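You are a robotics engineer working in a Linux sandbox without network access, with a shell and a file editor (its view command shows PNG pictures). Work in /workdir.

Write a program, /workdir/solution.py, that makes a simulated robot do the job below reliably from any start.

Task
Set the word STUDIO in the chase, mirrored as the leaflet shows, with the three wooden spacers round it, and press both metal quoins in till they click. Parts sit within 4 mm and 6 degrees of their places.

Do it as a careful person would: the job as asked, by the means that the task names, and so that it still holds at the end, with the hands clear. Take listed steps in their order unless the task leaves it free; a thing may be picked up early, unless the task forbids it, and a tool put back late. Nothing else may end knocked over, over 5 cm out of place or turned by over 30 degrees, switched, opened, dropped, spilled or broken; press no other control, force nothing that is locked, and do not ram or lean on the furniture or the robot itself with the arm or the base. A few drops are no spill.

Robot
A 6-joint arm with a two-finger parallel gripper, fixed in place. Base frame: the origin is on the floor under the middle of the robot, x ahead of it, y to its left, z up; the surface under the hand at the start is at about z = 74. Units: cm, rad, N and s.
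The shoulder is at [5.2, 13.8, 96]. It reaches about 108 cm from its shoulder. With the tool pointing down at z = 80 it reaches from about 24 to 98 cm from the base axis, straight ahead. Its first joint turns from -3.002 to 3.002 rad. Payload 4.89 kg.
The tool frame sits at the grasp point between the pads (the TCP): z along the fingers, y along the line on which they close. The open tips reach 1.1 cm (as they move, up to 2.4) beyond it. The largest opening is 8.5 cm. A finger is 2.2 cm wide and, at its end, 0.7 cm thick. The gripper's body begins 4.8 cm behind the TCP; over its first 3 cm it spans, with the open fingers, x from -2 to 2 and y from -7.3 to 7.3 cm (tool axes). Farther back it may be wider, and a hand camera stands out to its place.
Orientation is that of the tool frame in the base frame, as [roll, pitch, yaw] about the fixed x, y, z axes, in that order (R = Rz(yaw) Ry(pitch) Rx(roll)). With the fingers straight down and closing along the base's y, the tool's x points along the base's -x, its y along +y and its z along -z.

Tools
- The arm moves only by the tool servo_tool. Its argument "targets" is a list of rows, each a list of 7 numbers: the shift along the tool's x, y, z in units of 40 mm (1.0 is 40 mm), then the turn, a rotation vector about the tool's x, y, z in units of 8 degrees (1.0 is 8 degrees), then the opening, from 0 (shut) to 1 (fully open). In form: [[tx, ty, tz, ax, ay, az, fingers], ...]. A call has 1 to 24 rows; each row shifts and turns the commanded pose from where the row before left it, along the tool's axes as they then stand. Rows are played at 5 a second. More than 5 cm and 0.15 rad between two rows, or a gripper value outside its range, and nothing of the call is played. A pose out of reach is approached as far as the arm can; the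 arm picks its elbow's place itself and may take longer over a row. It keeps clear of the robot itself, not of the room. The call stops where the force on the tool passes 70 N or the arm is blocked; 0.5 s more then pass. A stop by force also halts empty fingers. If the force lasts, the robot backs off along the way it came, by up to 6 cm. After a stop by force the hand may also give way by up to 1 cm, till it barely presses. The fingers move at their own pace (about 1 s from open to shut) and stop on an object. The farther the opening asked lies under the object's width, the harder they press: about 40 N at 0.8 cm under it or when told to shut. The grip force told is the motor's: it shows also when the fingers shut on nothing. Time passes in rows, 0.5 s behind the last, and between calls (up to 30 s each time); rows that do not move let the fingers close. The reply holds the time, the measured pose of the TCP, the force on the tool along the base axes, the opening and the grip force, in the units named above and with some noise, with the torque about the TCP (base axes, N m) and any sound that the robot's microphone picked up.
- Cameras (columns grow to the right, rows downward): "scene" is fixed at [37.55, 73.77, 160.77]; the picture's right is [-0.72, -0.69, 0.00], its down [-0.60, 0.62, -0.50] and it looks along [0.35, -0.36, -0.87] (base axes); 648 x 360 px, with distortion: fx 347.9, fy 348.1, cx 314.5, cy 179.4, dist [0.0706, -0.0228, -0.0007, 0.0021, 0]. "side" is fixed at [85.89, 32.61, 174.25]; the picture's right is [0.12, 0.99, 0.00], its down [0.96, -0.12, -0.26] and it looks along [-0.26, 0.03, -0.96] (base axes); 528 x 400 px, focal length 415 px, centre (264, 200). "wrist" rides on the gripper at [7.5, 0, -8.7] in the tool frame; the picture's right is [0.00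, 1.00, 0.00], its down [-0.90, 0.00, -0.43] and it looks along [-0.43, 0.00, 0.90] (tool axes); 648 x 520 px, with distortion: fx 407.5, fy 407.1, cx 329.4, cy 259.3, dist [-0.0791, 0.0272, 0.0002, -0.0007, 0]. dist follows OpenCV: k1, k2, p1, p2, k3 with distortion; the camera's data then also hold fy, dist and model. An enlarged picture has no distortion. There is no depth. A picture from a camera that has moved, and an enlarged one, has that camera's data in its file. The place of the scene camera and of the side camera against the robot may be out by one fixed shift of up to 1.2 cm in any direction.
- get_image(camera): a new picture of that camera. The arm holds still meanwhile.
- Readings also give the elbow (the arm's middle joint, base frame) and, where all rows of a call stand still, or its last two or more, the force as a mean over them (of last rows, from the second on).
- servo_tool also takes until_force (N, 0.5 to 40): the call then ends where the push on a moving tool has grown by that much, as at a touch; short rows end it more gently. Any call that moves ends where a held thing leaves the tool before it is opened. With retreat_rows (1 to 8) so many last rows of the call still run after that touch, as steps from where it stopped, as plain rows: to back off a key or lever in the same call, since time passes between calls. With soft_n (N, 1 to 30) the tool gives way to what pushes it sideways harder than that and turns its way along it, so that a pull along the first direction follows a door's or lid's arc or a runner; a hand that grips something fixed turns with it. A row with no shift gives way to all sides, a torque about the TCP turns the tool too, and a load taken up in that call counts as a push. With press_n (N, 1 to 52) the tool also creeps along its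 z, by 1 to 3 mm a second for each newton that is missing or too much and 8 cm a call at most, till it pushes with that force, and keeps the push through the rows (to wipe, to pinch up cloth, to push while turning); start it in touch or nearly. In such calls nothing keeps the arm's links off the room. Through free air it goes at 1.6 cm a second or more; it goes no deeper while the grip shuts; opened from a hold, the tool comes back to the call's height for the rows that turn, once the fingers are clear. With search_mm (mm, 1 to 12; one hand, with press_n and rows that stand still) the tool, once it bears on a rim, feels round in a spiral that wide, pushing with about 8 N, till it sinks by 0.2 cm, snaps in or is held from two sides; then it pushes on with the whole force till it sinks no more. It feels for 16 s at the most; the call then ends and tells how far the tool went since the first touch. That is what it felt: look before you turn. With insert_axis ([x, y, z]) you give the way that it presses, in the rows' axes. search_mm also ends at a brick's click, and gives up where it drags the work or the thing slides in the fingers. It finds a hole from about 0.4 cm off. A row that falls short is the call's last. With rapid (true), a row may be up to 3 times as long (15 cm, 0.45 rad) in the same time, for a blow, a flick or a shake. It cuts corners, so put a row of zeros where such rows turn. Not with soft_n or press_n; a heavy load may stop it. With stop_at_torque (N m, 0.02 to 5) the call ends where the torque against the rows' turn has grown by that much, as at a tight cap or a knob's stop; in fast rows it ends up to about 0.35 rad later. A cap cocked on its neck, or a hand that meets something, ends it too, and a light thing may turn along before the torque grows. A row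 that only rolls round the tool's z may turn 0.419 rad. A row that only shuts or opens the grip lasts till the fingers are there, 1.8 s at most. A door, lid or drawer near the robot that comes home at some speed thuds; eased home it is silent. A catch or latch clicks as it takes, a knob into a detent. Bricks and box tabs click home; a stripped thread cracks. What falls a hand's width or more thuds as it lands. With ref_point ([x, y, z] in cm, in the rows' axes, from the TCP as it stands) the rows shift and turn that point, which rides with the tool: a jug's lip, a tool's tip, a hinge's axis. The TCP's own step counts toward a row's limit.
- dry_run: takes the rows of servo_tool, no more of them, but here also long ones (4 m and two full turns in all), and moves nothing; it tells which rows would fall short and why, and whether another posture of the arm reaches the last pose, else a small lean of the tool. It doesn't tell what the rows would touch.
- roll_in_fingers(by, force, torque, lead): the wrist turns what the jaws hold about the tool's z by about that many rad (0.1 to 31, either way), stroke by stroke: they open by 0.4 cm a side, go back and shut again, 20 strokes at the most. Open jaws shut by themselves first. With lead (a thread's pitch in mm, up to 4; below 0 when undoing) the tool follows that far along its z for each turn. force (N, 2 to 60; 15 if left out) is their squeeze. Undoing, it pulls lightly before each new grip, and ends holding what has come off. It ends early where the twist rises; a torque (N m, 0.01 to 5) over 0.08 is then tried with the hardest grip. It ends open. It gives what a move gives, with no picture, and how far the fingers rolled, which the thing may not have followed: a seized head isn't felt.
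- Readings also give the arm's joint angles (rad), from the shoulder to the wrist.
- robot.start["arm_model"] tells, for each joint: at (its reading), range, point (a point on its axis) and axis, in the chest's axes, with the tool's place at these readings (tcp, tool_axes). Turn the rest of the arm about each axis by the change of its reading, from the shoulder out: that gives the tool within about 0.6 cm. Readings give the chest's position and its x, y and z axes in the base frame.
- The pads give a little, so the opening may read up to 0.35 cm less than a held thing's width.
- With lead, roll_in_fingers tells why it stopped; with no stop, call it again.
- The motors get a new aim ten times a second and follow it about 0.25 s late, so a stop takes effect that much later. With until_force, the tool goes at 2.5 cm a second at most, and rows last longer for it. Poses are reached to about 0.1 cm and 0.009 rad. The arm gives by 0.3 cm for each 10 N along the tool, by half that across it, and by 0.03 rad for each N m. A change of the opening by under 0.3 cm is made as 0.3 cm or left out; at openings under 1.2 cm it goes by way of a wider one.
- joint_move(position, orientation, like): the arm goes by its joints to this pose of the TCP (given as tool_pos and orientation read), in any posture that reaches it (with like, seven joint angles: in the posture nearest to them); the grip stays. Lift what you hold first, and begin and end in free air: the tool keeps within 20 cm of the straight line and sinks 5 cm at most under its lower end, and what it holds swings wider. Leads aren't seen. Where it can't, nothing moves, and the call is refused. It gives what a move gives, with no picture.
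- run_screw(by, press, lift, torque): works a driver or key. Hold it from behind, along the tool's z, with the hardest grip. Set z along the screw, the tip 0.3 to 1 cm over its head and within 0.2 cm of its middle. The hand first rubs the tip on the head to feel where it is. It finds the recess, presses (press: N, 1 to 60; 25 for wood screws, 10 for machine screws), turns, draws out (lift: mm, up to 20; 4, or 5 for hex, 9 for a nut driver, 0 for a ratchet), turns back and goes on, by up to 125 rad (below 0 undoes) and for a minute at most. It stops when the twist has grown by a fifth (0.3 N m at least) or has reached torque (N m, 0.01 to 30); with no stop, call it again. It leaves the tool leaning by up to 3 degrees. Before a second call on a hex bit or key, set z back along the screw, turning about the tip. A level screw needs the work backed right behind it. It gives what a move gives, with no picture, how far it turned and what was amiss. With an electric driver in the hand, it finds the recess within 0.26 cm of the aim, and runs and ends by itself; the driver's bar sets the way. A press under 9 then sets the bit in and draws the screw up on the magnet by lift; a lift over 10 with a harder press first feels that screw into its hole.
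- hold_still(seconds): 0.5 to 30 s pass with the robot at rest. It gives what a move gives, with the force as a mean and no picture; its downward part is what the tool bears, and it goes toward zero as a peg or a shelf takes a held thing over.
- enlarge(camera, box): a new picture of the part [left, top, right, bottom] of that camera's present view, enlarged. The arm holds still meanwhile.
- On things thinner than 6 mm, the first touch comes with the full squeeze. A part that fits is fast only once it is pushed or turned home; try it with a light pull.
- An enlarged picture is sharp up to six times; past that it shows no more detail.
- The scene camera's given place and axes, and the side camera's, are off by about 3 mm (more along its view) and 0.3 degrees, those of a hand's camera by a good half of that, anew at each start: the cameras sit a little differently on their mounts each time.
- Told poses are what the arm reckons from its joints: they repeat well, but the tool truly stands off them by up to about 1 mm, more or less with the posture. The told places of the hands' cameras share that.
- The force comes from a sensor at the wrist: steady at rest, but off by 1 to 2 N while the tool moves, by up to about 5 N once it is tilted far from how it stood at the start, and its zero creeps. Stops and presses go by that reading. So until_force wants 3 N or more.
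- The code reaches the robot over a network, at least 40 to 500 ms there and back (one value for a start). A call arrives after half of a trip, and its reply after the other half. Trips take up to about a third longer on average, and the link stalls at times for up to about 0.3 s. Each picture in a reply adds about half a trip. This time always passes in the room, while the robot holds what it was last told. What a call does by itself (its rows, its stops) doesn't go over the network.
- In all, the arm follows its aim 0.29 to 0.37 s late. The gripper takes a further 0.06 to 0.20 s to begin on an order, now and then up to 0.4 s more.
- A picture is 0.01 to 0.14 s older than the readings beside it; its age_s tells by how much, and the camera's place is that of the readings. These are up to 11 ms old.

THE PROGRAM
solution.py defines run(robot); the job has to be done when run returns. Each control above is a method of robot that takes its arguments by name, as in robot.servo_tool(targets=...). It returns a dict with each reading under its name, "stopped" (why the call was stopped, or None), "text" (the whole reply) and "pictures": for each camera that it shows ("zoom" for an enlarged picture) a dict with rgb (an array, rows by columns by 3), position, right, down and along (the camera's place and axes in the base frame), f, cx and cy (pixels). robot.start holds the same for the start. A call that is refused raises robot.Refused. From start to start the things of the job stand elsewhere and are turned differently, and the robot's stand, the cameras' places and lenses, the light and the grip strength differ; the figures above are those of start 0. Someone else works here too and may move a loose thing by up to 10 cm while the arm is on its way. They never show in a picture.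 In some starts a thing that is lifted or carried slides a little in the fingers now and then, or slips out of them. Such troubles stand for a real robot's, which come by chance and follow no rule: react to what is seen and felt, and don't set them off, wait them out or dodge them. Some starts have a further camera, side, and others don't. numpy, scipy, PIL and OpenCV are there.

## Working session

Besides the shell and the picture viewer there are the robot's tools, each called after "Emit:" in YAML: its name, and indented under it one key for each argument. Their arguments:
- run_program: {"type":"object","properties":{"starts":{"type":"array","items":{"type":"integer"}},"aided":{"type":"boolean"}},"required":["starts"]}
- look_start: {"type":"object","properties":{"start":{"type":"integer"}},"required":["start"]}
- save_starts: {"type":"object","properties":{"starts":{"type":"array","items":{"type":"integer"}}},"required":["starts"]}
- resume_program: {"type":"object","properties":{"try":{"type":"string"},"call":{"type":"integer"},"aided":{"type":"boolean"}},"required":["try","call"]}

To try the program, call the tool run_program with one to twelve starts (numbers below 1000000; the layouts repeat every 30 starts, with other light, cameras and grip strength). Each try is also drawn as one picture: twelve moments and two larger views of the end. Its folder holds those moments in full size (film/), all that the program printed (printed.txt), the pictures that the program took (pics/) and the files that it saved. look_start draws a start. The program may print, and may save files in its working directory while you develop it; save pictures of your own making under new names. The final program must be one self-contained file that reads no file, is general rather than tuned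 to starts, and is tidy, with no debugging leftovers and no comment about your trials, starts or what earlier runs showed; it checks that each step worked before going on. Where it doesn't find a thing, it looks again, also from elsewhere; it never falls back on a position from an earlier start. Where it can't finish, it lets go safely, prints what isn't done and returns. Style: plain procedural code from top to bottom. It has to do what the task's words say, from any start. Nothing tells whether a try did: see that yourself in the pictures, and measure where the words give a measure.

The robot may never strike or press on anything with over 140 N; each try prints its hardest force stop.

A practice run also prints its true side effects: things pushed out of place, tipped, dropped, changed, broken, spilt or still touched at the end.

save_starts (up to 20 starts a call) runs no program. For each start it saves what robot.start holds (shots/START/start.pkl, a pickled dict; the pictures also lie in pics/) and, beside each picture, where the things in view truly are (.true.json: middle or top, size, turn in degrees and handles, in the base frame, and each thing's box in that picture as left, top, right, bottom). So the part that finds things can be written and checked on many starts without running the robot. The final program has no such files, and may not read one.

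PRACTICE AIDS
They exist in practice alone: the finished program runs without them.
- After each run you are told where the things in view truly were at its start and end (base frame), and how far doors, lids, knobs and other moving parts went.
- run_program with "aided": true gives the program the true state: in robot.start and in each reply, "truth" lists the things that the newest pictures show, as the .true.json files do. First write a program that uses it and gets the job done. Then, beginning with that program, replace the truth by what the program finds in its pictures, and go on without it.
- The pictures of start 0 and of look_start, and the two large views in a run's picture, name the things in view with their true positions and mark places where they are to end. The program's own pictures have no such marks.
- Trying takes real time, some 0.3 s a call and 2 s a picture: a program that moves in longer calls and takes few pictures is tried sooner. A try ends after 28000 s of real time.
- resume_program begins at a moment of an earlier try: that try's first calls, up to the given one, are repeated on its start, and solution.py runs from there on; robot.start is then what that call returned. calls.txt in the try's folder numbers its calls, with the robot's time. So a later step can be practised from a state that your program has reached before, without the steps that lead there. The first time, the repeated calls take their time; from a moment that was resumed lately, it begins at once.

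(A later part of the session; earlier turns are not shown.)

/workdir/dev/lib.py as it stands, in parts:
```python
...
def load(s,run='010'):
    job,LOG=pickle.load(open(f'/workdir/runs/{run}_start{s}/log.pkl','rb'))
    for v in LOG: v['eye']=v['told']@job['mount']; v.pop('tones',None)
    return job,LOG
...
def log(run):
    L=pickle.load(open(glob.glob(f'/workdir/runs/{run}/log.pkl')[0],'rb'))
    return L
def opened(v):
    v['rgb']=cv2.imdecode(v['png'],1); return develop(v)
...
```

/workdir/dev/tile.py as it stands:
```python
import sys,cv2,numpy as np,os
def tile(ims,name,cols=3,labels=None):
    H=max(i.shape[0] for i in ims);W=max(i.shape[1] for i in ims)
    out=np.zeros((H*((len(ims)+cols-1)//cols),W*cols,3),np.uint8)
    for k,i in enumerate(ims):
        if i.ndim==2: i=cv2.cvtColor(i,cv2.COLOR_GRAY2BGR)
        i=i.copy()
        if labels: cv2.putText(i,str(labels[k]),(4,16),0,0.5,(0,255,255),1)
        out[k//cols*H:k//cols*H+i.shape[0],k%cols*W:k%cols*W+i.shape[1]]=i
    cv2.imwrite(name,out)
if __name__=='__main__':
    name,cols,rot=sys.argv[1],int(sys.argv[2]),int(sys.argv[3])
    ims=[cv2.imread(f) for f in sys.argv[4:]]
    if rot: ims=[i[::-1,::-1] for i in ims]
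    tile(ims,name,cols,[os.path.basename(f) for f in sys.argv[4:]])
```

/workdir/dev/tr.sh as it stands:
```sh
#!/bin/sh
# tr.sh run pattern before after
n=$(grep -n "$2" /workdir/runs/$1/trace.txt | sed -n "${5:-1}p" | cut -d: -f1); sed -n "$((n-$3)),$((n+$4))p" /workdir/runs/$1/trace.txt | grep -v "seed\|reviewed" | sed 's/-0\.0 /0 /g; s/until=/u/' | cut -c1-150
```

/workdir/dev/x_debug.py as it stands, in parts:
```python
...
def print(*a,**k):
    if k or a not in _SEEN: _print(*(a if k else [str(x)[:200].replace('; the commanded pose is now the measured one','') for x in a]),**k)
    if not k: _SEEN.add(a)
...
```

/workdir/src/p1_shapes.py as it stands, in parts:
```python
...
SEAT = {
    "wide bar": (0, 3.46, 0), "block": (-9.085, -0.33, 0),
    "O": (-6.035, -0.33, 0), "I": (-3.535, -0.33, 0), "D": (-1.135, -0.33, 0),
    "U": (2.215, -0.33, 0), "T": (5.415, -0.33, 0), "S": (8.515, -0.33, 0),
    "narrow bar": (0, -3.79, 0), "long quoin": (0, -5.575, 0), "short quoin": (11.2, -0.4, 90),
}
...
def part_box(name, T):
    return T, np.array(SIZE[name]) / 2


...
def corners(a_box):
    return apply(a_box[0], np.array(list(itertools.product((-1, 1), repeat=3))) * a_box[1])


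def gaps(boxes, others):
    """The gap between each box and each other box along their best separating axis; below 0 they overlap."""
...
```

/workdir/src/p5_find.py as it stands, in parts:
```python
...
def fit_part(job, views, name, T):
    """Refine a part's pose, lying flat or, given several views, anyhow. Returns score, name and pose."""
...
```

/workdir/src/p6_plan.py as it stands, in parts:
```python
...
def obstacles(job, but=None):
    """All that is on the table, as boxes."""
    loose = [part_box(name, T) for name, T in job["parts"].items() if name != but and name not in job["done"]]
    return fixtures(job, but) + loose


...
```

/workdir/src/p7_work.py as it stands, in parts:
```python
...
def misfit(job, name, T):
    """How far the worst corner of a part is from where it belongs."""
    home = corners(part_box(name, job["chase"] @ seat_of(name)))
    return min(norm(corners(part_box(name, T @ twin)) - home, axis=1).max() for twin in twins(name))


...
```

Emit:
run_program:
  starts: [130,131,132,133,134,135,136,137,138,139,140,141]
  aided: true

```text
start 130: the program ran to its end; ended at 1092 s after 526 calls; force stops 0; side effects: none; picture: runs/024_start130/film.png
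truly, at the start (base frame, cm): wide furniture bar middle [67.7, 41.8, 74.9], turned -90.0 degrees; narrow furniture bar middle [42.1, 25.2, 74.9], turned 95.0 degrees; short furniture block middle [57.9, 57.7, 74.9], turned -100.0 degrees; letter o block middle [62.9, 9.5, 75.2], turned -86.0 degrees; letter i block middle [55.1, 8.5, 75.2], turned -8.0 degrees; letter d block middle [72.1, -0.9, 75.2], turned -9.0 degrees; letter u block middle [66.0, 63.6, 75.2], turned 76.0 degrees; letter t block middle [43.2, 46.9, 75.2], turned 173.0 degrees; letter s block middle [45.8, 58.3, 75.2], turned -110.0 degrees; short spring quoin middle [75.1, 34.3, 74.8], turned -97.0 degrees; long spring quoin middle [41.6, 4.2, 74.8], turned -47.0 degrees
truly, at the end (base frame, cm): wide furniture bar middle [61.5, 35.0, 75.7], turned -90.0 degrees; narrow furniture bar middle [54.2, 35.0, 75.7], turned 90.0 degrees; short furniture block middle [57.7, 44.1, 75.7], turned -90.0 degrees; letter o block middle [57.7, 41.0, 76.0], turned -90.0 degrees; letter i block middle [57.7, 38.5, 76.0], turned 90.0 degrees; letter d block middle [57.7, 36.1, 76.0], turned -90.0 degrees; letter u block middle [57.7, 32.8, 76.0], turned -90.0 degrees; letter t block middle [57.7, 29.6, 76.0], turned -90.0 degrees; letter s block middle [57.7, 26.5, 76.0], turned -90.0 degrees; short spring quoin middle [57.6, 23.8, 75.9], turned -90.0 degrees; long spring quoin middle [52.5, 35.0, 75.9], turned 90.0 degrees; letter n block middle [58.0, 65.0, 75.2], turned -88.0 degrees; letter l block middle [48.5, 2.5, 75.2], turned -92.0 degrees; leaflet middle [93.1, 32.3, 87.3], turned -88.0 degrees
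wide bar: it is no longer where it was
short quoin: it slipped out of the fingers
STUDIO is set and both quoins are pressed in.
END done 11 clicks 2 calls 526 t 1092.2 cpu 67

start 131: the program ran to its end; ended at 803 s after 475 calls; force stops 0; side effects: none; picture: runs/024_start131/film.png
truly, at the start (base frame, cm): wide furniture bar middle [74.7, 38.7, 74.9], turned 107.0 degrees; narrow furniture bar middle [49.7, 30.8, 74.9], turned 96.0 degrees; short furniture block middle [70.4, 63.4, 74.9], turned 91.0 degrees; letter o block middle [70.4, 9.4, 75.2], turned -53.0 degrees; letter i block middle [47.8, 11.6, 75.2], turned 83.0 degrees; letter d block middle [70.5, -1.2, 75.2], turned 140.0 degrees; letter u block middle [52.4, 61.7, 75.2], turned -3.0 degrees; letter t block middle [49.3, 49.7, 75.2], turned 171.0 degrees; letter s block middle [43.8, 31.9, 75.2], turned 4.0 degrees; short spring quoin middle [46.5, -6.7, 74.8], turned 15.0 degrees; long spring quoin middle [57.4, 8.5, 74.8], turned -115.0 degrees; letter n block middle [63.0, 60.0, 75.2], turned -88.0 degrees
truly, at the end (base frame, cm): wide furniture bar middle [66.4, 30.0, 75.7], turned 90.0 degrees; narrow furniture bar middle [59.2, 30.0, 75.7], turned 90.0 degrees; short furniture block middle [62.6, 39.1, 75.7], turned 90.0 degrees; letter o block middle [62.6, 36.0, 76.0], turned -90.0 degrees; letter i block middle [62.6, 33.5, 76.0], turned 90.0 degrees; letter d block middle [62.6, 31.1, 76.0], turned -90.0 degrees; letter u block middle [62.6, 27.8, 76.0], turned -90.0 degrees; letter t block middle [62.7, 24.6, 76.0], turned -90.0 degrees; letter s block middle [62.7, 21.5, 76.0], turned -90.0 degrees; short spring quoin middle [62.6, 18.9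, 75.9], turned -90.0 degrees; long spring quoin middle [57.4, 30.0, 75.9], turned -90.0 degrees; leaflet middle [93.9, 27.8, 87.3], turned -95.0 degrees; letter n block middle [63.0, 60.0, 75.2], turned -88.0 degrees; letter l block middle [53.5, -2.5, 75.2], turned -92.0 degrees
D: it is no longer where it was
STUDIO is set and both quoins are pressed in.
END done 11 clicks 2 calls 475 t 802.9 cpu 55

start 132: the program ran to its end; ended at 850 s after 502 calls; force stops 0; side effects: none; picture: runs/024_start132/film.png
truly, at the start (base frame, cm): wide furniture bar middle [84.8, 36.0, 74.9], turned -117.0 degrees; narrow furniture bar middle [52.6, 26.3, 74.9], turned 79.0 degrees; short furniture block middle [84.6, 54.7, 74.9], turned 60.0 degrees; letter o block middle [83.2, 21.4, 75.2], turned -25.0 degrees; letter i block middle [70.0, 3.3, 75.2], turned 76.0 degrees; letter d block middle [77.2, 4.5, 75.2], turned 61.0 degrees; letter u block middle [55.3, 66.8, 75.2], turned 148.0 degrees; letter t block middle [56.5, 58.0, 75.2], turned -158.0 degrees; letter s block middle [56.2, 50.1, 75.2], turned 91.0 degrees; short spring quoin middle [85.4, 4.3, 74.8], turned 87.0 degrees; long spring quoin middle [83.7, -7.1, 74.8], turned -16.0 degrees; letter l block middle [58.5, -2.5, 75.2], turned -92.0 degrees
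truly, at the end (base frame, cm): wide furniture bar middle [71.4, 30.0, 75.7], turned -90.0 degrees; narrow furniture bar middle [64.2, 30.0, 75.7], turned 90.0 degrees; short furniture block middle [67.7, 39.1, 75.7], turned 90.0 degrees; letter o block middle [67.7, 36.0, 76.0], turned -90.0 degrees; letter i block middle [67.7, 33.5, 76.0], turned 90.0 degrees; letter d block middle [67.7, 31.1, 76.0], turned -90.0 degrees; letter u block middle [67.7, 27.8, 76.0], turned -90.0 degrees; letter t block middle [67.7, 24.6, 76.0], turned -90.0 degrees; letter s block middle [67.7, 21.5, 76.0], turned -90.0 degrees; short spring quoin middle [67.6, 18.8, 75.9], turned 90.0 degrees; long spring quoin middle [62.4, 30.0, 75.9], turned -90.0 degrees; letter n block middle [68.0, 60.0, 75.2], turned -88.0 degrees; letter l block middle [58.5, -2.5, 75.2], turned -92.0 degrees; leaflet middle [103.4, 23.7, 87.3], turned -86.0 degrees
wide bar: it is no longer where it was
short quoin: stopped in row 1: the held thing left the tool
STUDIO is set and both quoins are pressed in.
END done 11 clicks 2 calls 502 t 849.9 cpu 62

start 133: the program ran to its end; ended at 1017 s after 563 calls; force stops 0; side effects: none; picture: runs/024_start133/film.png
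truly, at the start (base frame, cm): wide furniture bar middle [75.5, 30.4, 74.9], turned -71.0 degrees; narrow furniture bar middle [55.3, 53.9, 74.9], turned -154.0 degrees; short furniture block middle [79.3, 51.4, 74.9], turned -16.0 degrees; letter o block middle [50.0, 12.4, 75.2], turned 61.0 degrees; letter i block middle [77.5, -3.4, 75.2], turned 59.0 degrees; letter d block middle [73.1, 7.2, 75.2], turned -143.0 degrees; letter u block middle [49.1, 30.4, 75.2], turned -22.0 degrees; letter t block middle [61.6, 75.5, 75.2], turned -48.0 degrees; letter s block middle [53.9, 75.6, 75.2], turned 57.0 degrees; short spring quoin middle [74.5, 14.9, 74.8], turned -38.0 degrees; long spring quoin middle [65.6, 2.5, 74.8], turned -70.0 degrees; letter l block middle [53.5, 2.5, 75.2], turned -92.0 degrees
truly, at the end (base frame, cm): wide furniture bar middle [66.4, 35.0, 75.7], turned -90.0 degrees; narrow furniture bar middle [59.2, 35.0, 75.7], turned -90.0 degrees; short furniture block middle [62.6, 44.1, 75.7], turned -90.0 degrees; letter o block middle [62.6, 41.0, 76.0], turned 90.0 degrees; letter i block middle [62.6, 38.5, 76.0], turned 90.0 degrees; letter d block middle [62.6, 36.1, 76.0], turned -90.0 degrees; letter u block middle [62.6, 32.8, 76.0], turned -90.0 degrees; letter t block middle [62.6, 29.6, 76.0], turned -90.0 degrees; letter s block middle [62.6, 26.5, 76.0], turned -90.0 degrees; short spring quoin middle [62.6, 23.9, 75.9], turned -90.0 degrees; long spring quoin middle [57.4, 35.0, 75.9], turned 90.0 degrees; letter n block middle [63.0, 65.0, 75.2], turned -88.0 degrees; leaflet middle [96.5, 35.9, 87.3], turned -99.0 degrees; letter l block middle [53.5, 2.5, 75.2], turned -92.0 degrees
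T: it is no longer where it was
S: stopped in row 7: the held thing left the tool
long quoin: it does not go into its pocket
short quoin: stopped in row 15: the held thing left the tool
short quoin: stopped in row 1: the held thing left the tool
STUDIO is set and both quoins are pressed in.
END done 11 clicks 2 calls 563 t 1016.5 cpu 67

start 134: the program ran to its end; ended at 765 s after 452 calls; force stops 0; side effects: none; picture: runs/024_start134/film.png
truly, at the start (base frame, cm): wide furniture bar middle [75.0, 42.6, 74.9], turned 130.0 degrees; narrow furniture bar middle [47.1, 32.1, 74.9], turned -92.0 degrees; short furniture block middle [72.6, 61.2, 74.9], turned -20.0 degrees; letter o block middle [54.9, 4.8, 75.2], turned 76.0 degrees; letter i block middle [76.4, -8.9, 75.2], turned -60.0 degrees; letter d block middle [86.6, -8.3, 75.2], turned -75.0 degrees; letter u block middle [55.2, 61.3, 75.2], turned 158.0 degrees; letter t block middle [51.4, 50.9, 75.2], turned 51.0 degrees; letter s block middle [59.4, 50.0, 75.2], turned 48.0 degrees; short spring quoin middle [61.2, 8.7, 74.8], turned -168.0 degrees; long spring quoin middle [60.3, -9.6, 74.8], turned 62.0 degrees; letter l block middle [53.5, -2.5, 75.2], turned -92.0 degrees
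truly, at the end (base frame, cm): wide furniture bar middle [66.4, 30.0, 75.7], turned 90.0 degrees; narrow furniture bar middle [59.2, 30.0, 75.7], turned -90.0 degrees; short furniture block middle [62.6, 39.1, 75.7], turned -90.0 degrees; letter o block middle [62.6, 36.0, 76.0], turned 90.0 degrees; letter i block middle [62.6, 33.5, 76.0], turned -90.0 degrees; letter d block middle [62.6, 31.1, 76.0], turned -90.0 degrees; letter u block middle [62.6, 27.8, 76.0], turned -90.0 degrees; letter t block middle [62.7, 24.6, 76.0], turned -90.0 degrees; letter s block middle [62.7, 21.5, 76.0], turned -90.0 degrees; short spring quoin middle [62.6, 18.9, 75.9], turned -90.0 degrees; long spring quoin middle [57.4, 30.0, 75.9], turned 90.0 degrees; letter n block middle [63.0, 60.0, 75.2], turned -88.0 degrees; letter l block middle [53.5, -2.5, 75.2], turned -92.0 degrees; leaflet middle [98.3, 22.5, 87.3], turned -93.0 degrees
D: it is no longer where it was
STUDIO is set and both quoins are pressed in.
END done 11 clicks 2 calls 452 t 765.0 cpu 60

start 135: the program ran to its end; ended at 892 s after 444 calls; force stops 0; side effects: none; picture: runs/024_start135/film.png
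truly, at the start (base frame, cm): wide furniture bar middle [77.7, 28.3, 74.9], turned -75.0 degrees; narrow furniture bar middle [47.0, 36.6, 74.9], turned -100.0 degrees; short furniture block middle [76.2, 44.0, 74.9], turned -39.0 degrees; letter o block middle [61.5, 5.2, 75.2], turned 38.0 degrees; letter i block middle [76.7, 10.7, 75.2], turned 79.0 degrees; letter d block middle [72.4, 4.5, 75.2], turned 170.0 degrees; letter u block middle [51.4, 65.1, 75.2], turned -120.0 degrees; letter t block middle [72.2, 58.0, 75.2], turned 12.0 degrees; letter s block middle [51.1, 57.7, 75.2], turned 50.0 degrees; short spring quoin middle [46.7, 13.2, 74.8], turned -83.0 degrees; long spring quoin middle [72.9, -7.1, 74.8], turned 126.0 degrees; letter l block middle [53.5, 2.5, 75.2], turned -92.0 degrees
truly, at the end (base frame, cm): wide furniture bar middle [66.4, 35.1, 75.7], turned -90.0 degrees; narrow furniture bar middle [59.2, 35.0, 75.7], turned -90.0 degrees; short furniture block middle [62.6, 44.1, 75.7], turned -90.0 degrees; letter o block middle [62.6, 41.0, 76.0], turned 90.0 degrees; letter i block middle [62.6, 38.5, 76.0], turned 90.0 degrees; letter d block middle [62.6, 36.1, 76.0], turned -90.0 degrees; letter u block middle [62.6, 32.8, 76.0], turned -90.0 degrees; letter t block middle [62.6, 29.6, 76.0], turned -90.0 degrees; letter s block middle [62.7, 26.5, 76.0], turned -90.0 degrees; short spring quoin middle [62.6, 23.9, 75.9], turned -90.0 degrees; long spring quoin middle [57.4, 35.0, 75.9], turned -90.0 degrees; letter n block middle [63.0, 65.0, 75.2], turned -88.0 degrees; leaflet middle [96.9, 34.9, 87.3], turned -93.0 degrees; letter l block middle [53.5, 2.5, 75.2], turned -92.0 degrees
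STUDIO is set and both quoins are pressed in.
END done 11 clicks 2 calls 444 t 891.8 cpu 46

start 136: the program ran to its end; ended at 830 s after 460 calls; force stops 0; side effects: none; picture: runs/024_start136/film.png
truly, at the start (base frame, cm): wide furniture bar middle [77.9, 10.0, 74.9], turned -112.0 degrees; narrow furniture bar middle [48.7, 18.6, 74.9], turned 79.0 degrees; short furniture block middle [79.7, 39.0, 74.9], turned 161.0 degrees; letter o block middle [60.9, -11.0, 75.2], turned -8.0 degrees; letter i block middle [49.3, 0.7, 75.2], turned -174.0 degrees; letter d block middle [57.3, -19.6, 75.2], turned -141.0 degrees; letter u block middle [56.9, 38.7, 75.2], turned -123.0 degrees; letter t block middle [70.9, 53.7, 75.2], turned -66.0 degrees; letter s block middle [61.9, 56.6, 75.2], turned -46.0 degrees; short spring quoin middle [54.7, -2.3, 74.8], turned -43.0 degrees; long spring quoin middle [86.6, -8.6, 74.8], turned -66.0 degrees; letter n block middle [63.0, 50.0, 75.2], turned -88.0 degrees
truly, at the end (base frame, cm): wide furniture bar middle [66.4, 20.0, 75.7], turned -90.0 degrees; narrow furniture bar middle [59.3, 20.0, 75.7], turned 90.0 degrees; short furniture block middle [62.6, 29.1, 75.7], turned 90.0 degrees; letter o block middle [62.6, 26.0, 76.0], turned 90.0 degrees; letter i block middle [62.7, 23.5, 76.0], turned -90.0 degrees; letter d block middle [62.7, 21.1, 76.0], turned -90.0 degrees; letter u block middle [62.7, 17.8, 76.0], turned -90.0 degrees; letter t block middle [62.7, 14.6, 76.0], turned -90.0 degrees; letter s block middle [62.7, 11.5, 76.0], turned -90.0 degrees; short spring quoin middle [62.6, 8.9, 75.9], turned -90.0 degrees; long spring quoin middle [57.4, 20.0, 75.9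], turned -90.0 degrees; letter n block middle [63.0, 50.0, 75.2], turned -88.0 degrees; letter l block middle [53.5, -12.5, 75.2], turned -92.0 degrees; leaflet middle [96.7, 25.3, 87.3], turned -96.0 degrees
narrow bar: there is no way to take it
STUDIO is set and both quoins are pressed in.
END done 11 clicks 2 calls 460 t 829.9 cpu 59

start 137: the program ran to its end; ended at 907 s after 494 calls; force stops 0; side effects: none; picture: runs/024_start137/film.png
truly, at the start (base frame, cm): wide furniture bar middle [72.6, 29.0, 74.9], turned 110.0 degrees; narrow furniture bar middle [43.7, 54.5, 74.9], turned -102.0 degrees; short furniture block middle [70.2, 56.4, 74.9], turned 28.0 degrees; letter o block middle [53.9, 12.1, 75.2], turned 168.0 degrees; letter i block middle [67.0, 0.8, 75.2], turned 80.0 degrees; letter d block middle [64.2, 9.2, 75.2], turned -120.0 degrees; letter u block middle [74.5, 49.1, 75.2], turned -11.0 degrees; letter t block middle [60.3, 54.7, 75.2], turned -165.0 degrees; letter s block middle [71.6, 67.3, 75.2], turned -58.0 degrees; short spring quoin middle [45.3, 11.2, 74.8], turned -70.0 degrees; long spring quoin middle [79.9, -0.1, 74.8], turned -72.0 degrees; letter l block middle [48.5, 2.5, 75.2], turned -92.0 degrees
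truly, at the end (base frame, cm): wide furniture bar middle [61.5, 35.0, 75.7], turned 90.0 degrees; narrow furniture bar middle [54.2, 35.0, 75.7], turned -90.0 degrees; short furniture block middle [57.7, 44.1, 75.7], turned 90.0 degrees; letter o block middle [57.7, 41.0, 76.0], turned -90.0 degrees; letter i block middle [57.7, 38.5, 76.0], turned 90.0 degrees; letter d block middle [57.7, 36.1, 76.0], turned -90.0 degrees; letter u block middle [57.7, 32.8, 76.0], turned -90.0 degrees; letter t block middle [57.7, 29.6, 76.0], turned -90.0 degrees; letter s block middle [57.7, 26.5, 76.0], turned -90.0 degrees; short spring quoin middle [57.6, 23.8, 75.9], turned -90.0 degrees; long spring quoin middle [52.4, 35.0, 75.9], turned 90.0 degrees; letter n block middle [58.0, 65.0, 75.2], turned -88.0 degrees; leaflet middle [91.3, 43.9, 87.3], turned -97.0 degrees; letter l block middle [48.5, 2.5, 75.2], turned -92.0 degrees
STUDIO is set and both quoins are pressed in.
END done 11 clicks 2 calls 494 t 906.6 cpu 54

start 138: the program ran to its end; ended at 846 s after 498 calls; force stops 0; side effects: none; picture: runs/024_start138/film.png
truly, at the start (base frame, cm): wide furniture bar middle [73.3, 53.5, 74.9], turned -3.0 degrees; narrow furniture bar middle [48.2, 21.3, 74.9], turned -103.0 degrees; short furniture block middle [64.3, 73.6, 74.9], turned -32.0 degrees; letter o block middle [80.3, 30.9, 75.2], turned 178.0 degrees; letter i block middle [63.9, 5.0, 75.2], turned -4.0 degrees; letter d block middle [75.7, 16.1, 75.2], turned 39.0 degrees; letter u block middle [76.9, 46.2, 75.2], turned -146.0 degrees; letter t block middle [48.3, 62.8, 75.2], turned -68.0 degrees; letter s block middle [73.3, 64.6, 75.2], turned -162.0 degrees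; short spring quoin middle [69.1, 3.2, 74.8], turned -8.0 degrees; long spring quoin middle [74.1, 29.8, 74.8], turned -78.0 degrees
truly, at the end (base frame, cm): wide furniture bar middle [66.5, 35.0, 75.7], turned -90.0 degrees; narrow furniture bar middle [59.2, 35.0, 75.7], turned -90.0 degrees; short furniture block middle [62.7, 44.1, 75.7], turned 90.0 degrees; letter o block middle [62.7, 41.0, 76.0], turned -90.0 degrees; letter i block middle [62.7, 38.5, 76.0], turned 90.0 degrees; letter d block middle [62.7, 36.1, 76.0], turned -90.0 degrees; letter u block middle [62.7, 32.8, 76.0], turned -90.0 degrees; letter t block middle [62.7, 29.6, 76.0], turned -90.0 degrees; letter s block middle [62.7, 26.4, 76.0], turned -90.0 degrees; short spring quoin middle [62.6, 23.8, 75.9], turned -90.0 degrees; long spring quoin middle [57.4, 35.0, 75.9], turned -90.0 degrees; letter n block middle [63.0, 65.0, 75.2], turned -88.0 degrees; letter l block middle [53.5, 2.5, 75.2], turned -92.0 degrees; leaflet middle [98.4, 31.8, 87.3], turned -96.0 degrees
wide bar: the fingers can't get behind it
narrow bar: there is no way to take it
STUDIO is set and both quoins are pressed in.
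END done 11 clicks 2 calls 498 t 845.7 cpu 72

start 139: the program ran to its end; ended at 1083 s after 544 calls; force stops 0; side effects: none; picture: runs/024_start139/film.png
truly, at the start (base frame, cm): wide furniture bar middle [83.7, 22.0, 74.9], turned 79.0 degrees; narrow furniture bar middle [54.6, 26.4, 74.9], turned -98.0 degrees; short furniture block middle [76.3, 47.9, 74.9], turned 59.0 degrees; letter o block middle [72.6, -1.9, 75.2], turned 133.0 degrees; letter i block middle [62.1, -22.8, 75.2], turned -116.0 degrees; letter d block middle [101.4, -0.7, 75.2], turned -125.0 degrees; letter u block middle [51.5, 51.6, 75.2], turned -36.0 degrees; letter t block middle [63.3, 43.4, 75.2], turned 159.0 degrees; letter s block middle [69.3, 59.8, 75.2], turned 168.0 degrees; short spring quoin middle [62.9, -8.0, 74.8], turned -92.0 degrees; long spring quoin middle [56.0, -3.2, 74.8], turned -20.0 degrees; letter l block middle [58.5, -12.5, 75.2], turned -92.0 degrees; letter n block middle [68.0, 50.0, 75.2], turned -88.0 degrees
truly, at the end (base frame, cm): wide furniture bar middle [71.5, 20.0, 75.7], turned 90.0 degrees; narrow furniture bar middle [64.2, 20.0, 75.7], turned -90.0 degrees; short furniture block middle [67.7, 29.1, 75.7], turned 90.0 degrees; letter o block middle [67.7, 26.0, 76.0], turned 90.0 degrees; letter i block middle [67.7, 23.5, 76.0], turned -90.0 degrees; letter d block middle [67.7, 21.1, 76.0], turned -90.0 degrees; letter u block middle [67.7, 17.8, 76.0], turned -90.0 degrees; letter t block middle [67.7, 14.6, 76.0], turned -90.0 degrees; letter s block middle [67.7, 11.4, 76.0], turned -90.0 degrees; short spring quoin middle [67.6, 8.8, 75.9], turned -90.0 degrees; long spring quoin middle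 [62.4, 20.0, 75.8], turned 91.0 degrees; letter n block middle [68.0, 50.0, 75.2], turned -88.0 degrees; leaflet middle [101.2, 28.8, 87.3], turned -89.0 degrees; letter l block middle [58.5, -12.5, 75.2], turned -92.0 degrees
D: it slipped out of the fingers
U: it slipped out of the fingers
long quoin: stopped in row 9: the held thing left the tool
STUDIO is set and both quoins are pressed in.
END done 11 clicks 2 calls 544 t 1083.3 cpu 63

start 140: the program ran to its end; ended at 793 s after 458 calls; force stops 0; side effects: none; picture: runs/024_start140/film.png
truly, at the start (base frame, cm): wide furniture bar middle [73.1, -2.9, 74.9], turned 160.0 degrees; narrow furniture bar middle [47.8, 24.9, 74.9], turned 72.0 degrees; short furniture block middle [46.7, 52.5, 74.9], turned -48.0 degrees; letter o block middle [56.3, -18.6, 75.2], turned -32.0 degrees; letter i block middle [66.6, -18.7, 75.2], turned 120.0 degrees; letter d block middle [76.8, 16.4, 75.2], turned 100.0 degrees; letter u block middle [67.6, 40.2, 75.2], turned -79.0 degrees; letter t block middle [54.8, 43.2, 75.2], turned -40.0 degrees; letter s block middle [60.3, 61.2, 75.2], turned 103.0 degrees; short spring quoin middle [90.5, -10.0, 74.8], turned -120.0 degrees; long spring quoin middle [49.8, 0.1, 74.8], turned 179.0 degrees; letter l block middle [53.5, -12.5, 75.2], turned -92.0 degrees; letter n block middle [63.0, 50.0, 75.2], turned -88.0 degrees
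truly, at the end (base frame, cm): wide furniture bar middle [66.4, 20.0, 75.7], turned -90.0 degrees; narrow furniture bar middle [59.2, 20.0, 75.7], turned 90.0 degrees; short furniture block middle [62.6, 29.1, 75.7], turned -90.0 degrees; letter o block middle [62.6, 26.0, 76.0], turned 90.0 degrees; letter i block middle [62.7, 23.5, 76.0], turned 90.0 degrees; letter d block middle [62.7, 21.1, 76.0], turned -90.0 degrees; letter u block middle [62.7, 17.8, 76.0], turned -90.0 degrees; letter t block middle [62.7, 14.6, 76.0], turned -90.0 degrees; letter s block middle [62.7, 11.5, 76.0], turned -90.0 degrees; short spring quoin middle [62.6, 8.9, 75.9], turned -90.0 degrees; long spring quoin middle [57.4, 20.0, 75.9], turned 90.0 degrees; letter n block middle [63.0, 50.0, 75.2], turned -88.0 degrees; letter l block middle [53.5, -12.5, 75.2], turned -92.0 degrees; leaflet middle [98.1, 23.9, 87.3], turned -96.0 degrees
STUDIO is set and both quoins are pressed in.
END done 11 clicks 2 calls 458 t 793.2 cpu 57

start 141: the program ran to its end; ended at 791 s after 474 calls; force stops 0; side effects: none; picture: runs/024_start141/film.png
truly, at the start (base frame, cm): wide furniture bar middle [86.4, 27.9, 74.9], turned -88.0 degrees; narrow furniture bar middle [56.4, 23.5, 74.9], turned -88.0 degrees; short furniture block middle [72.1, 47.7, 74.9], turned 11.0 degrees; letter o block middle [56.4, 5.5, 75.2], turned 158.0 degrees; letter i block middle [86.2, -13.3, 75.2], turned 158.0 degrees; letter d block middle [74.1, -6.2, 75.2], turned 106.0 degrees; letter u block middle [70.1, 68.9, 75.2], turned 123.0 degrees; letter t block middle [82.2, 43.4, 75.2], turned 62.0 degrees; letter s block middle [62.7, 46.8, 75.2], turned -80.0 degrees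; short spring quoin middle [80.1, 0.9, 74.8], turned 10.0 degrees; long spring quoin middle [65.2, -1.1, 74.8], turned -108.0 degrees; letter l block middle [63.5, -7.5, 75.2], turned -92.0 degrees
truly, at the end (base frame, cm): wide furniture bar middle [76.5, 25.0, 75.7], turned -90.0 degrees; narrow furniture bar middle [69.3, 25.0, 75.7], turned -90.0 degrees; short furniture block middle [72.7, 34.1, 75.7], turned 90.0 degrees; letter o block middle [72.7, 31.0, 76.0], turned -90.0 degrees; letter i block middle [72.7, 28.5, 76.0], turned -90.0 degrees; letter d block middle [72.7, 26.1, 76.0], turned -90.0 degrees; letter u block middle [72.7, 22.8, 76.0], turned -90.0 degrees; letter t block middle [72.7, 19.6, 76.0], turned -90.0 degrees; letter s block middle [72.7, 16.4, 76.0], turned -90.0 degrees; short spring quoin middle [72.6, 13.8, 75.9], turned 90.0 degrees; long spring quoin middle [67.4, 25.0, 75.9], turned 90.0 degrees; letter n block middle [73.0, 55.0, 75.2], turned -88.0 degrees; leaflet middle [103.4, 27.8, 87.3], turned -85.0 degrees; letter l block middle [63.5, -7.5, 75.2], turned -92.0 degrees
STUDIO is set and both quoins are pressed in.
END done 11 clicks 2 calls 474 t 791.2 cpu 65
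```

```bash
cd /workdir; for r in 024_start136 024_start138 024_start133; do echo == $r; grep -c TROUBLE runs/$r/trace.txt; done; sh dev/tr.sh 024_start136 "no way to take" 22 14; echo; sh dev/tr.sh 024_start138 "no way to take" 20 12
```

```text
== 024_start136
1
== 024_start138
2
== 024_start133
5
450  misfit -> 0.04
450  misfit -> 0.05
450  misfit -> 0.04
450  misfit -> 0.06
450  misfit -> 0.49
450  misfit -> 0.06
450  misfit -> 0.04
450  locate narrow bar
452   snap 93
454   snap 94
454   noted narrow bar:0.83
454  locate -> [59.28 20.12 75.62 | 90.0 0.0 90.3]
454  misfit -> 1.94
454  !!! TROUBLE there is no way to take it
454 recover
455  locate narrow bar
457   snap 95
459   snap 96
459   noted narrow bar:0.82
459  locate -> [59.17 20.03 75.72 | 0.0 0.0 90.2]
459  misfit -> 0.03
460 . u10 tool [-0.17 -6.31 22.07 | 180.0 6.9 -90.1] F [ 1.3  0.9 -0.1] w 8.5 

488  misfit -> 0.05
488  misfit -> 0.07
488  misfit -> 0.48
488  misfit -> 0.07
488  misfit -> 0.03
488  misfit -> 0.02
488  locate narrow bar
490   snap 105
492   snap 106
492   noted narrow bar:0.79
492  locate -> [59.30 35.04 75.67 | 90.0 0.0 89.9]
492  misfit -> 1.95
492  !!! TROUBLE there is no way to take it
492 recover
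493  locate narrow bar
495   snap 107
497   snap 108
497   noted narrow bar:0.79
497  locate -> [59.18 34.98 75.77 | 0.0 0.0 89.9]
497  misfit -> 0.07
498 . u10 tool [-0.15 -6.28 22.03 | 179.9 6.9 -90.1] F [-0.2  0.1  0.8] w 8.53 
```

```bash
cd /workdir; sh dev/tr.sh 024_start138 "can't get behind" 16 22; echo; sh dev/tr.sh 024_start133 "into its pocket" 26 4
```

```text
361  misfit -> 0.05
361  misfit -> 0.10
361  locate wide bar
363   snap 75
365   snap 76
365   noted wide bar:0.70
365  locate -> [66.24 34.98 75.75 | 10.4 0.2 90.3]
365  misfit -> 0.49
365  coax wide bar
365   shove wide bar 1 1 -6.00
370    . u4.0 tool [-6.08 0.30 4.69 | 179.8 0.0 -89.9] F [0.1 0.2 1.2] w 0.0 TOUCH
370    !!! TROUBLE the fingers can't get behind it
370 recover
371  locate wide bar
373   snap 77
375   snap 78
375   noted wide bar:0.77
375  locate -> [66.42 35.02 75.88 | -1.0 0.4 90.0]
375  misfit -> 0.22
375  locate long quoin
377   snap 79
379   snap 80
379   noted long quoin:0.75 short quoin:0.74
379  locate -> [74.08 29.79 74.87 | 90.0 0 -78.3]
379  misfit -> 19.76
379  pick long quoin [74.08 29.79 74.87 | 90.0 0 -78.3] [-0.00 1.78 1.25 | -180.0 -55.0 -90.0] 7.60
381   snap 81
381   last look 0.69 0.09

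388   snap 86
388   noted long quoin:0.74
388  locate -> [66.11 2.33 74.89 | 15.4 0.6 -29.9]
388  misfit -> 35.67
388  pick long quoin [66.11 2.33 74.89 | -15.4 -0.6 150.1] [0.00 -0.45 2.03 | 180.0 0.0 -90.0] 7.60
391   snap 87
391   last look 0.53 0.13
392   . u5 tool [32.80 3.07 2.08 | -179.3 -15.6 150.0] F [ 0.2 -0.   0.4] w 7.62 
394  seat_quoin long quoin
398   snap 88
398   grip change long quoin [0.00 0.03 0.00 | 0.0 0.0 0.1] sup (0.53, 0.55, 0.67) TRUE [0.03 0.29 0.22] tilt 16
403   . u4.0 part [0.00 -5.58 2.57 | 0.0 0.1 -0.2] F [-0.3 -0.3  0.2] w 5.79 
404   . u4.0 part [0.00 -5.58 2.57 | 0.0 0.1 -0.2] F [-0.3  0.1  0.4] w 5.79 TOUCH
408   snap 89
408   grip change long quoin [0.00 0.03 0.00 | 0.0 0.0 0.0] sup (0.52, 0.55, 0.67) TRUE [0.01 0.24 0.24] tilt 16
412   . u4.0 part [-0.05 -5.56 2.56 | -0.1 0.1 -0.2] F [-0.1 -0.1  0.5] w 5.79 TOUCH
416   snap 90
416   grip change long quoin [0.00 0.02 0.00 | 0.0 0.0 0.0] sup (0.53, 0.54, 0.77) TRUE [-0.04  0.17  0.24] tilt 15
421   . u4.0 part [0.02 -5.76 2.49 | -0.2 0.2 -0.2] F [-0.4  0.1 -0.2] w 5.79 
422   . u4.0 part [0.00 -5.77 2.31 | -0.2 0.1 -0.2] F [-0.6  0.   0. ] w 5.79 TOUCH
426   snap 91
426   grip change long quoin [-0.00 -0.00 0.00 | 0.0 0.0 0.0] sup (0.44, 0.44, 0.87) TRUE [-0.01  0.16  0.2 ] tilt 15
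431   . u4.0 part [-0.05 -5.42 2.60 | -0.2 0.1 -0.1] F [-0.4 -0.2  0.6] w 5.79 TOUCH
431   !!! TROUBLE it does not go into its pocket
431 recover
432  put_down [47.97 41.00 75.06 | 0.0 0.0 -75.0]
435   snap 92
435   grip change long quoin [-0.00 0.00 0.00 | 0.0 0.0 -0.0] sup (0.34, 0.34, 0.87) TRUE [0.   0.17 0.25] tilt 16
```

```bash
cd /workdir/dev; cat > t29.py <<'E'
from lib import *
from multiprocessing import Pool
def both(job,views,name,T):
    got=[]; fe=fit_edges
    def spy(*a,**k):
        r=fe(*a,**k); got.append(r); return r
    globals()['fit_edges']=spy
    try: r=fit_part(job,views,name,T)
    finally: globals()['fit_edges']=fe
    return got,r
def do(run):
    L=log(run); out=[]; i=0
    while i<len(L)-1:
        a,b=L[i],L[i+1]; tag=a['tag'].split('/')[-1]
        if tag in('locate','review') and b['tag']==a['tag']:
            job=b['job']; views=[opened(dict(a)),opened(dict(b))]
            names=job['done'] if tag=='review' else [next(n for n in SEAT if n not in job['done'])]
            for n in names:
                t=b['truth'].get(n)
                if n not in job['parts'] or not t: continue
                T=job['parts'][n]
                if norm(T[:3,3]-t['centre'])>1.6: continue
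                got,r=both(job,views,n,T)
                if len(got)<1: continue
                fl,fr=got[0],got[-1]
                dev=norm(corners(part_box(n,fl[0]))-corners(part_box(n,fr[0])),axis=1).max()
                h=t['foot_top_z']; isflat=min(t['tilt']%90,-t['tilt']%90)<=1 and abs(t['centre'][2]-fl[0][2,3])<0.22
                near=gaps([part_box(n,fr[0])],obstacles(job,n)).min()
                out.append((run,i,tag,n,isflat,t['tilt'],round(t['centre'][2]-fl[0][2,3],2),round(fl[1],2),round(fr[1],2),round(dev,2),round(near,2),round(misfit(job,n,fl[0]),2),round(misfit(job,n,fr[0]),2),round(r[0],2)))
            i+=2
        else: i+=1
    return out
if __name__=='__main__':
    runs=[os.path.basename(p) for k in('016','017','018','019','024') for p in sorted(glob.glob(f'/workdir/runs/{k}_*'))]
    with Pool(2) as P: R=sum(P.map(do,runs),[])
    pickle.dump(R,open('/tmp/t29.pkl','wb'))
E
time python3 t29.py; python3 - <<'E'
import pickle,numpy as np
R=pickle.load(open('/tmp/t29.pkl','rb'))
print(len(R))
F=[r for r in R if r[4]]
for m in (0.08,0.12,0.16,0.2,0.25,0.3):
    print(m,[(k,sum(r[8]-r[7]>m and r[9]>0.3 for r in F if c(r))) for k,c in(('seated',lambda r:r[11]<0.4),('near',lambda r:r[11]>=0.4 and r[10]<0.3),('free',lambda r:r[11]>=0.4 and r[10]>=0.3))])
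print('not flat')
for r in R:
    if not r[4] and r[0]!='019_start8': print(*r[:4],*r[5:])
print('weak seated')
for r in sorted((r for r in F if r[2]=='review'),key=lambda r:r[7])[:8]: print(*r)
print('flat misfit',sorted(r[11] for r in F if r[2]=='review')[-8:])
E
```

```text
0
0.08 [('seated', 0), ('near', 0), ('free', 0)]
0.12 [('seated', 0), ('near', 0), ('free', 0)]
0.16 [('seated', 0), ('near', 0), ('free', 0)]
0.2 [('seated', 0), ('near', 0), ('free', 0)]
0.25 [('seated', 0), ('near', 0), ('free', 0)]
0.3 [('seated', 0), ('near', 0), ('free', 0)]
not flat
weak seated
flat misfit []
real	0m54.724s
user	1m30.685s
sys	0m4.005s
```

```bash
cd /workdir/dev; sed -i "s/globals()\['fit_edges'\]/fit_part.__globals__['fit_edges']/g" t29.py; python3 t29.py; cat > t30.py <<'E'
import pickle,numpy as np
R=pickle.load(open('/tmp/t29.pkl','rb'))
print(len(R))
F=[r for r in R if r[4]]
for m in (0.08,0.12,0.16,0.2,0.25,0.3):
    print(m,[(k,int(sum(r[8]-r[7]>m and r[9]>0.3 for r in F if c(r)))) for k,c in(('seated',lambda r:r[11]<0.4),('near',lambda r:r[11]>=0.4 and r[10]<0.3),('free',lambda r:r[11]>=0.4 and r[10]>=0.3))])
print('not flat')
for r in R:
    if not r[4] and r[0]!='019_start8': print(*r[:4],*r[5:])
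print('weak seated')
for r in sorted((r for r in F if r[2]=='review'),key=lambda r:r[7])[:8]: print(*r)
print('flat misfit',*sorted(r[11] for r in F if r[2]=='review')[-8:])
E
python3 t30.py
```

```text
2116
0.08 [('seated', 42), ('near', 2), ('free', 25)]
0.12 [('seated', 12), ('near', 2), ('free', 18)]
0.16 [('seated', 4), ('near', 2), ('free', 12)]
0.2 [('seated', 2), ('near', 1), ('free', 11)]
0.25 [('seated', 1), ('near', 0), ('free', 8)]
0.3 [('seated', 0), ('near', 0), ('free', 8)]
not flat
016_start12 67 locate narrow bar 3 0.48 0.63 0.87 0.96 -0.07 0.21 1.01 0.73
016_start3 15 locate wide bar 3 0.52 0.4 0.84 1.21 -0.07 1.0 1.38 0.75
017_start18 71 locate narrow bar 0 1.06 0.25 0.66 1.1 -0.04 0.7 1.29 0.57
017_start25 72 locate narrow bar 3 0.54 0.64 0.87 0.87 -0.28 0.24 0.95 0.79
017_start25 85 locate long quoin 169 0.54 0.35 0.59 1.1 -0.0 19.28 19.39 0.51
018_start16 45 locate D 13 0.5 0.23 0.33 2.09 -1.89 10.05 10.41 0.0
018_start16 144 locate U 12 1.5 0.29 0.82 2.05 -0.32 14.56 14.79 0.7
018_start16 150 locate U 12 1.5 0.29 0.8 2.07 -0.31 14.5 14.78 0.67
018_start16 188 locate U 12 1.5 0.28 0.79 2.05 -0.32 14.5 14.79 0.67
018_start16 194 locate U 12 1.5 0.3 0.83 2.03 -0.33 14.42 14.79 0.71
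018_start16 200 locate U 12 1.5 0.3 0.83 2.07 -0.29 14.42 14.78 0.71
018_start16 215 locate T 0 2.3 0.44 0.87 2.38 -0.03 11.23 11.57 0.73
018_start18 52 locate D 18 0.54 0.32 0.74 1.23 -0.01 18.29 18.45 0.64
018_start18 67 locate U 0 2.34 0.29 0.78 2.46 -0.01 4.56 5.16 0.69
018_start18 76 locate T 0 1.04 0.26 0.3 1.66 -0.82 11.71 11.0 0.0
018_start18 99 locate S 0 2.34 0.29 0.76 2.36 0.02 12.44 12.55 0.66
018_start18 126 locate long quoin 0 2.35 0.7 0.8 2.45 0.01 4.85 5.31 0.71
018_start18 190 locate short quoin 0 1.05 0.19 0.43 1.24 -1.09 1.33 1.54 0.0
018_start22 75 locate narrow bar 0 1.04 0.38 0.91 1.02 -0.02 2.95 3.11 0.82
018_start22 79 locate narrow bar 3 0.54 0.7 0.92 0.99 -0.12 0.43 1.0 0.84
018_start22 98 locate long quoin 0 2.34 0.0 0.83 2.32 -0.19 9.26 9.57 0.75
018_start26 45 locate I 0 0.93 0.31 0.47 1.71 -1.41 11.93 12.85 0.0
018_start28 14 locate wide bar 3 0.52 0.6 0.67 1.66 -0.31 0.96 2.0 0.58
018_start28 39 locate I 0 1.91 0.3 0.82 2.09 0.1 9.01 9.26 0.72
018_start28 72 locate S 0 2.31 0.19 0.86 2.46 0.06 2.43 3.41 0.76
018_start28 83 locate narrow bar 90 1.02 0.25 0.77 1.17 0.03 4.42 4.59 0.69
018_start28 85 locate narrow bar 90 1.02 0.33 0.78 1.19 0.11 4.55 4.59 0.7
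018_start28 87 locate narrow bar 90 1.02 0.28 0.76 1.16 -0.0 4.51 4.58 0.68
018_start28 89 locate narrow bar 90 1.02 0.29 0.66 1.78 -0.07 4.53 4.18 0.58
018_start28 91 locate narrow bar 90 1.02 0.29 0.76 1.16 0.01 4.51 4.59 0.68
018_start28 93 locate narrow bar 90 1.02 0.34 0.63 1.86 -0.17 4.53 4.21 0.55
018_start28 95 locate narrow bar 90 1.02 0.33 0.78 1.22 0.06 4.56 4.61 0.7
018_start28 97 locate narrow bar 90 1.02 0.32 0.78 1.22 0.1 4.56 4.61 0.7
018_start28 99 locate narrow bar 90 1.02 0.31 0.78 1.18 0.07 4.53 4.59 0.69
018_start28 101 locate narrow bar 90 1.02 0.32 0.76 1.28 -0.07 4.55 4.51 0.68
018_start28 103 locate narrow bar 90 1.02 0.26 0.77 1.18 0.05 4.41 4.58 0.69
018_start28 105 locate narrow bar 90 1.02 0.35 0.76 1.28 0.01 4.56 4.58 0.68
018_start28 107 locate narrow bar 90 1.02 0.28 0.76 1.13 -0.03 4.51 4.58 0.68
018_start28 109 locate narrow bar 90 1.02 0.29 0.75 1.28 -0.01 4.53 4.47 0.67
018_start28 111 locate narrow bar 90 1.02 0.26 0.78 1.21 0.09 4.42 4.6 0.7
018_start28 113 locate narrow bar 90 1.02 0.33 0.78 1.2 0.09 4.54 4.61 0.7
019_start11 88 locate narrow bar 90 0.95 0.23 0.28 1.78 -1.81 3.76 4.0 0.0
019_start22 90 locate narrow bar 136 0.84 0.34 0.54 1.11 -0.94 0.75 1.07 0.0
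019_start22 109 locate long quoin 0 2.34 0.76 0.84 2.46 -0.09 6.0 6.5 0.75
019_start28 24 locate wide bar 169 0.42 0.14 0.15 0.99 -0.54 1.63 2.26 0.0
019_start28 86 locate S 0 2.31 0.25 0.82 2.41 -0.01 8.5 8.95 0.72
019_start28 100 locate narrow bar 0 1.02 0.31 0.9 1.15 -0.03 3.87 3.93 0.82
019_start28 103 locate narrow bar 90 0.92 0.28 0.3 2.05 -1.89 2.34 3.09 0.0
weak seated
024_start141 97 review I True 0 -0.08 0.55 0.59 0.88 -0.64 0.09 0.81 0.53
017_start18 95 review I True 0 0.05 0.56 0.69 0.68 -0.59 0.03 0.66 0.54
017_start18 103 review I True 0 0.05 0.57 0.74 0.82 -0.73 0.02 0.81 0.55
024_start138 73 review wide bar True 0 -0.07 0.57 0.67 0.51 -0.31 0.04 0.52 0.56
017_start18 87 review I True 0 0.05 0.58 0.63 0.8 -0.75 0.02 0.81 0.56
018_start18 198 review I True 0 0.04 0.58 0.59 1.33 -0.98 0.04 1.33 0.56
017_start24 105 review I True 0 -0.07 0.59 0.67 1.15 -0.92 0.07 1.16 0.57
017_start18 95 review U True 0 0.05 0.6 0.75 0.38 -0.32 0.1 0.39 0.65
flat misfit 0.14 0.14 0.14 0.15 0.15 0.15 0.15 0.16
```

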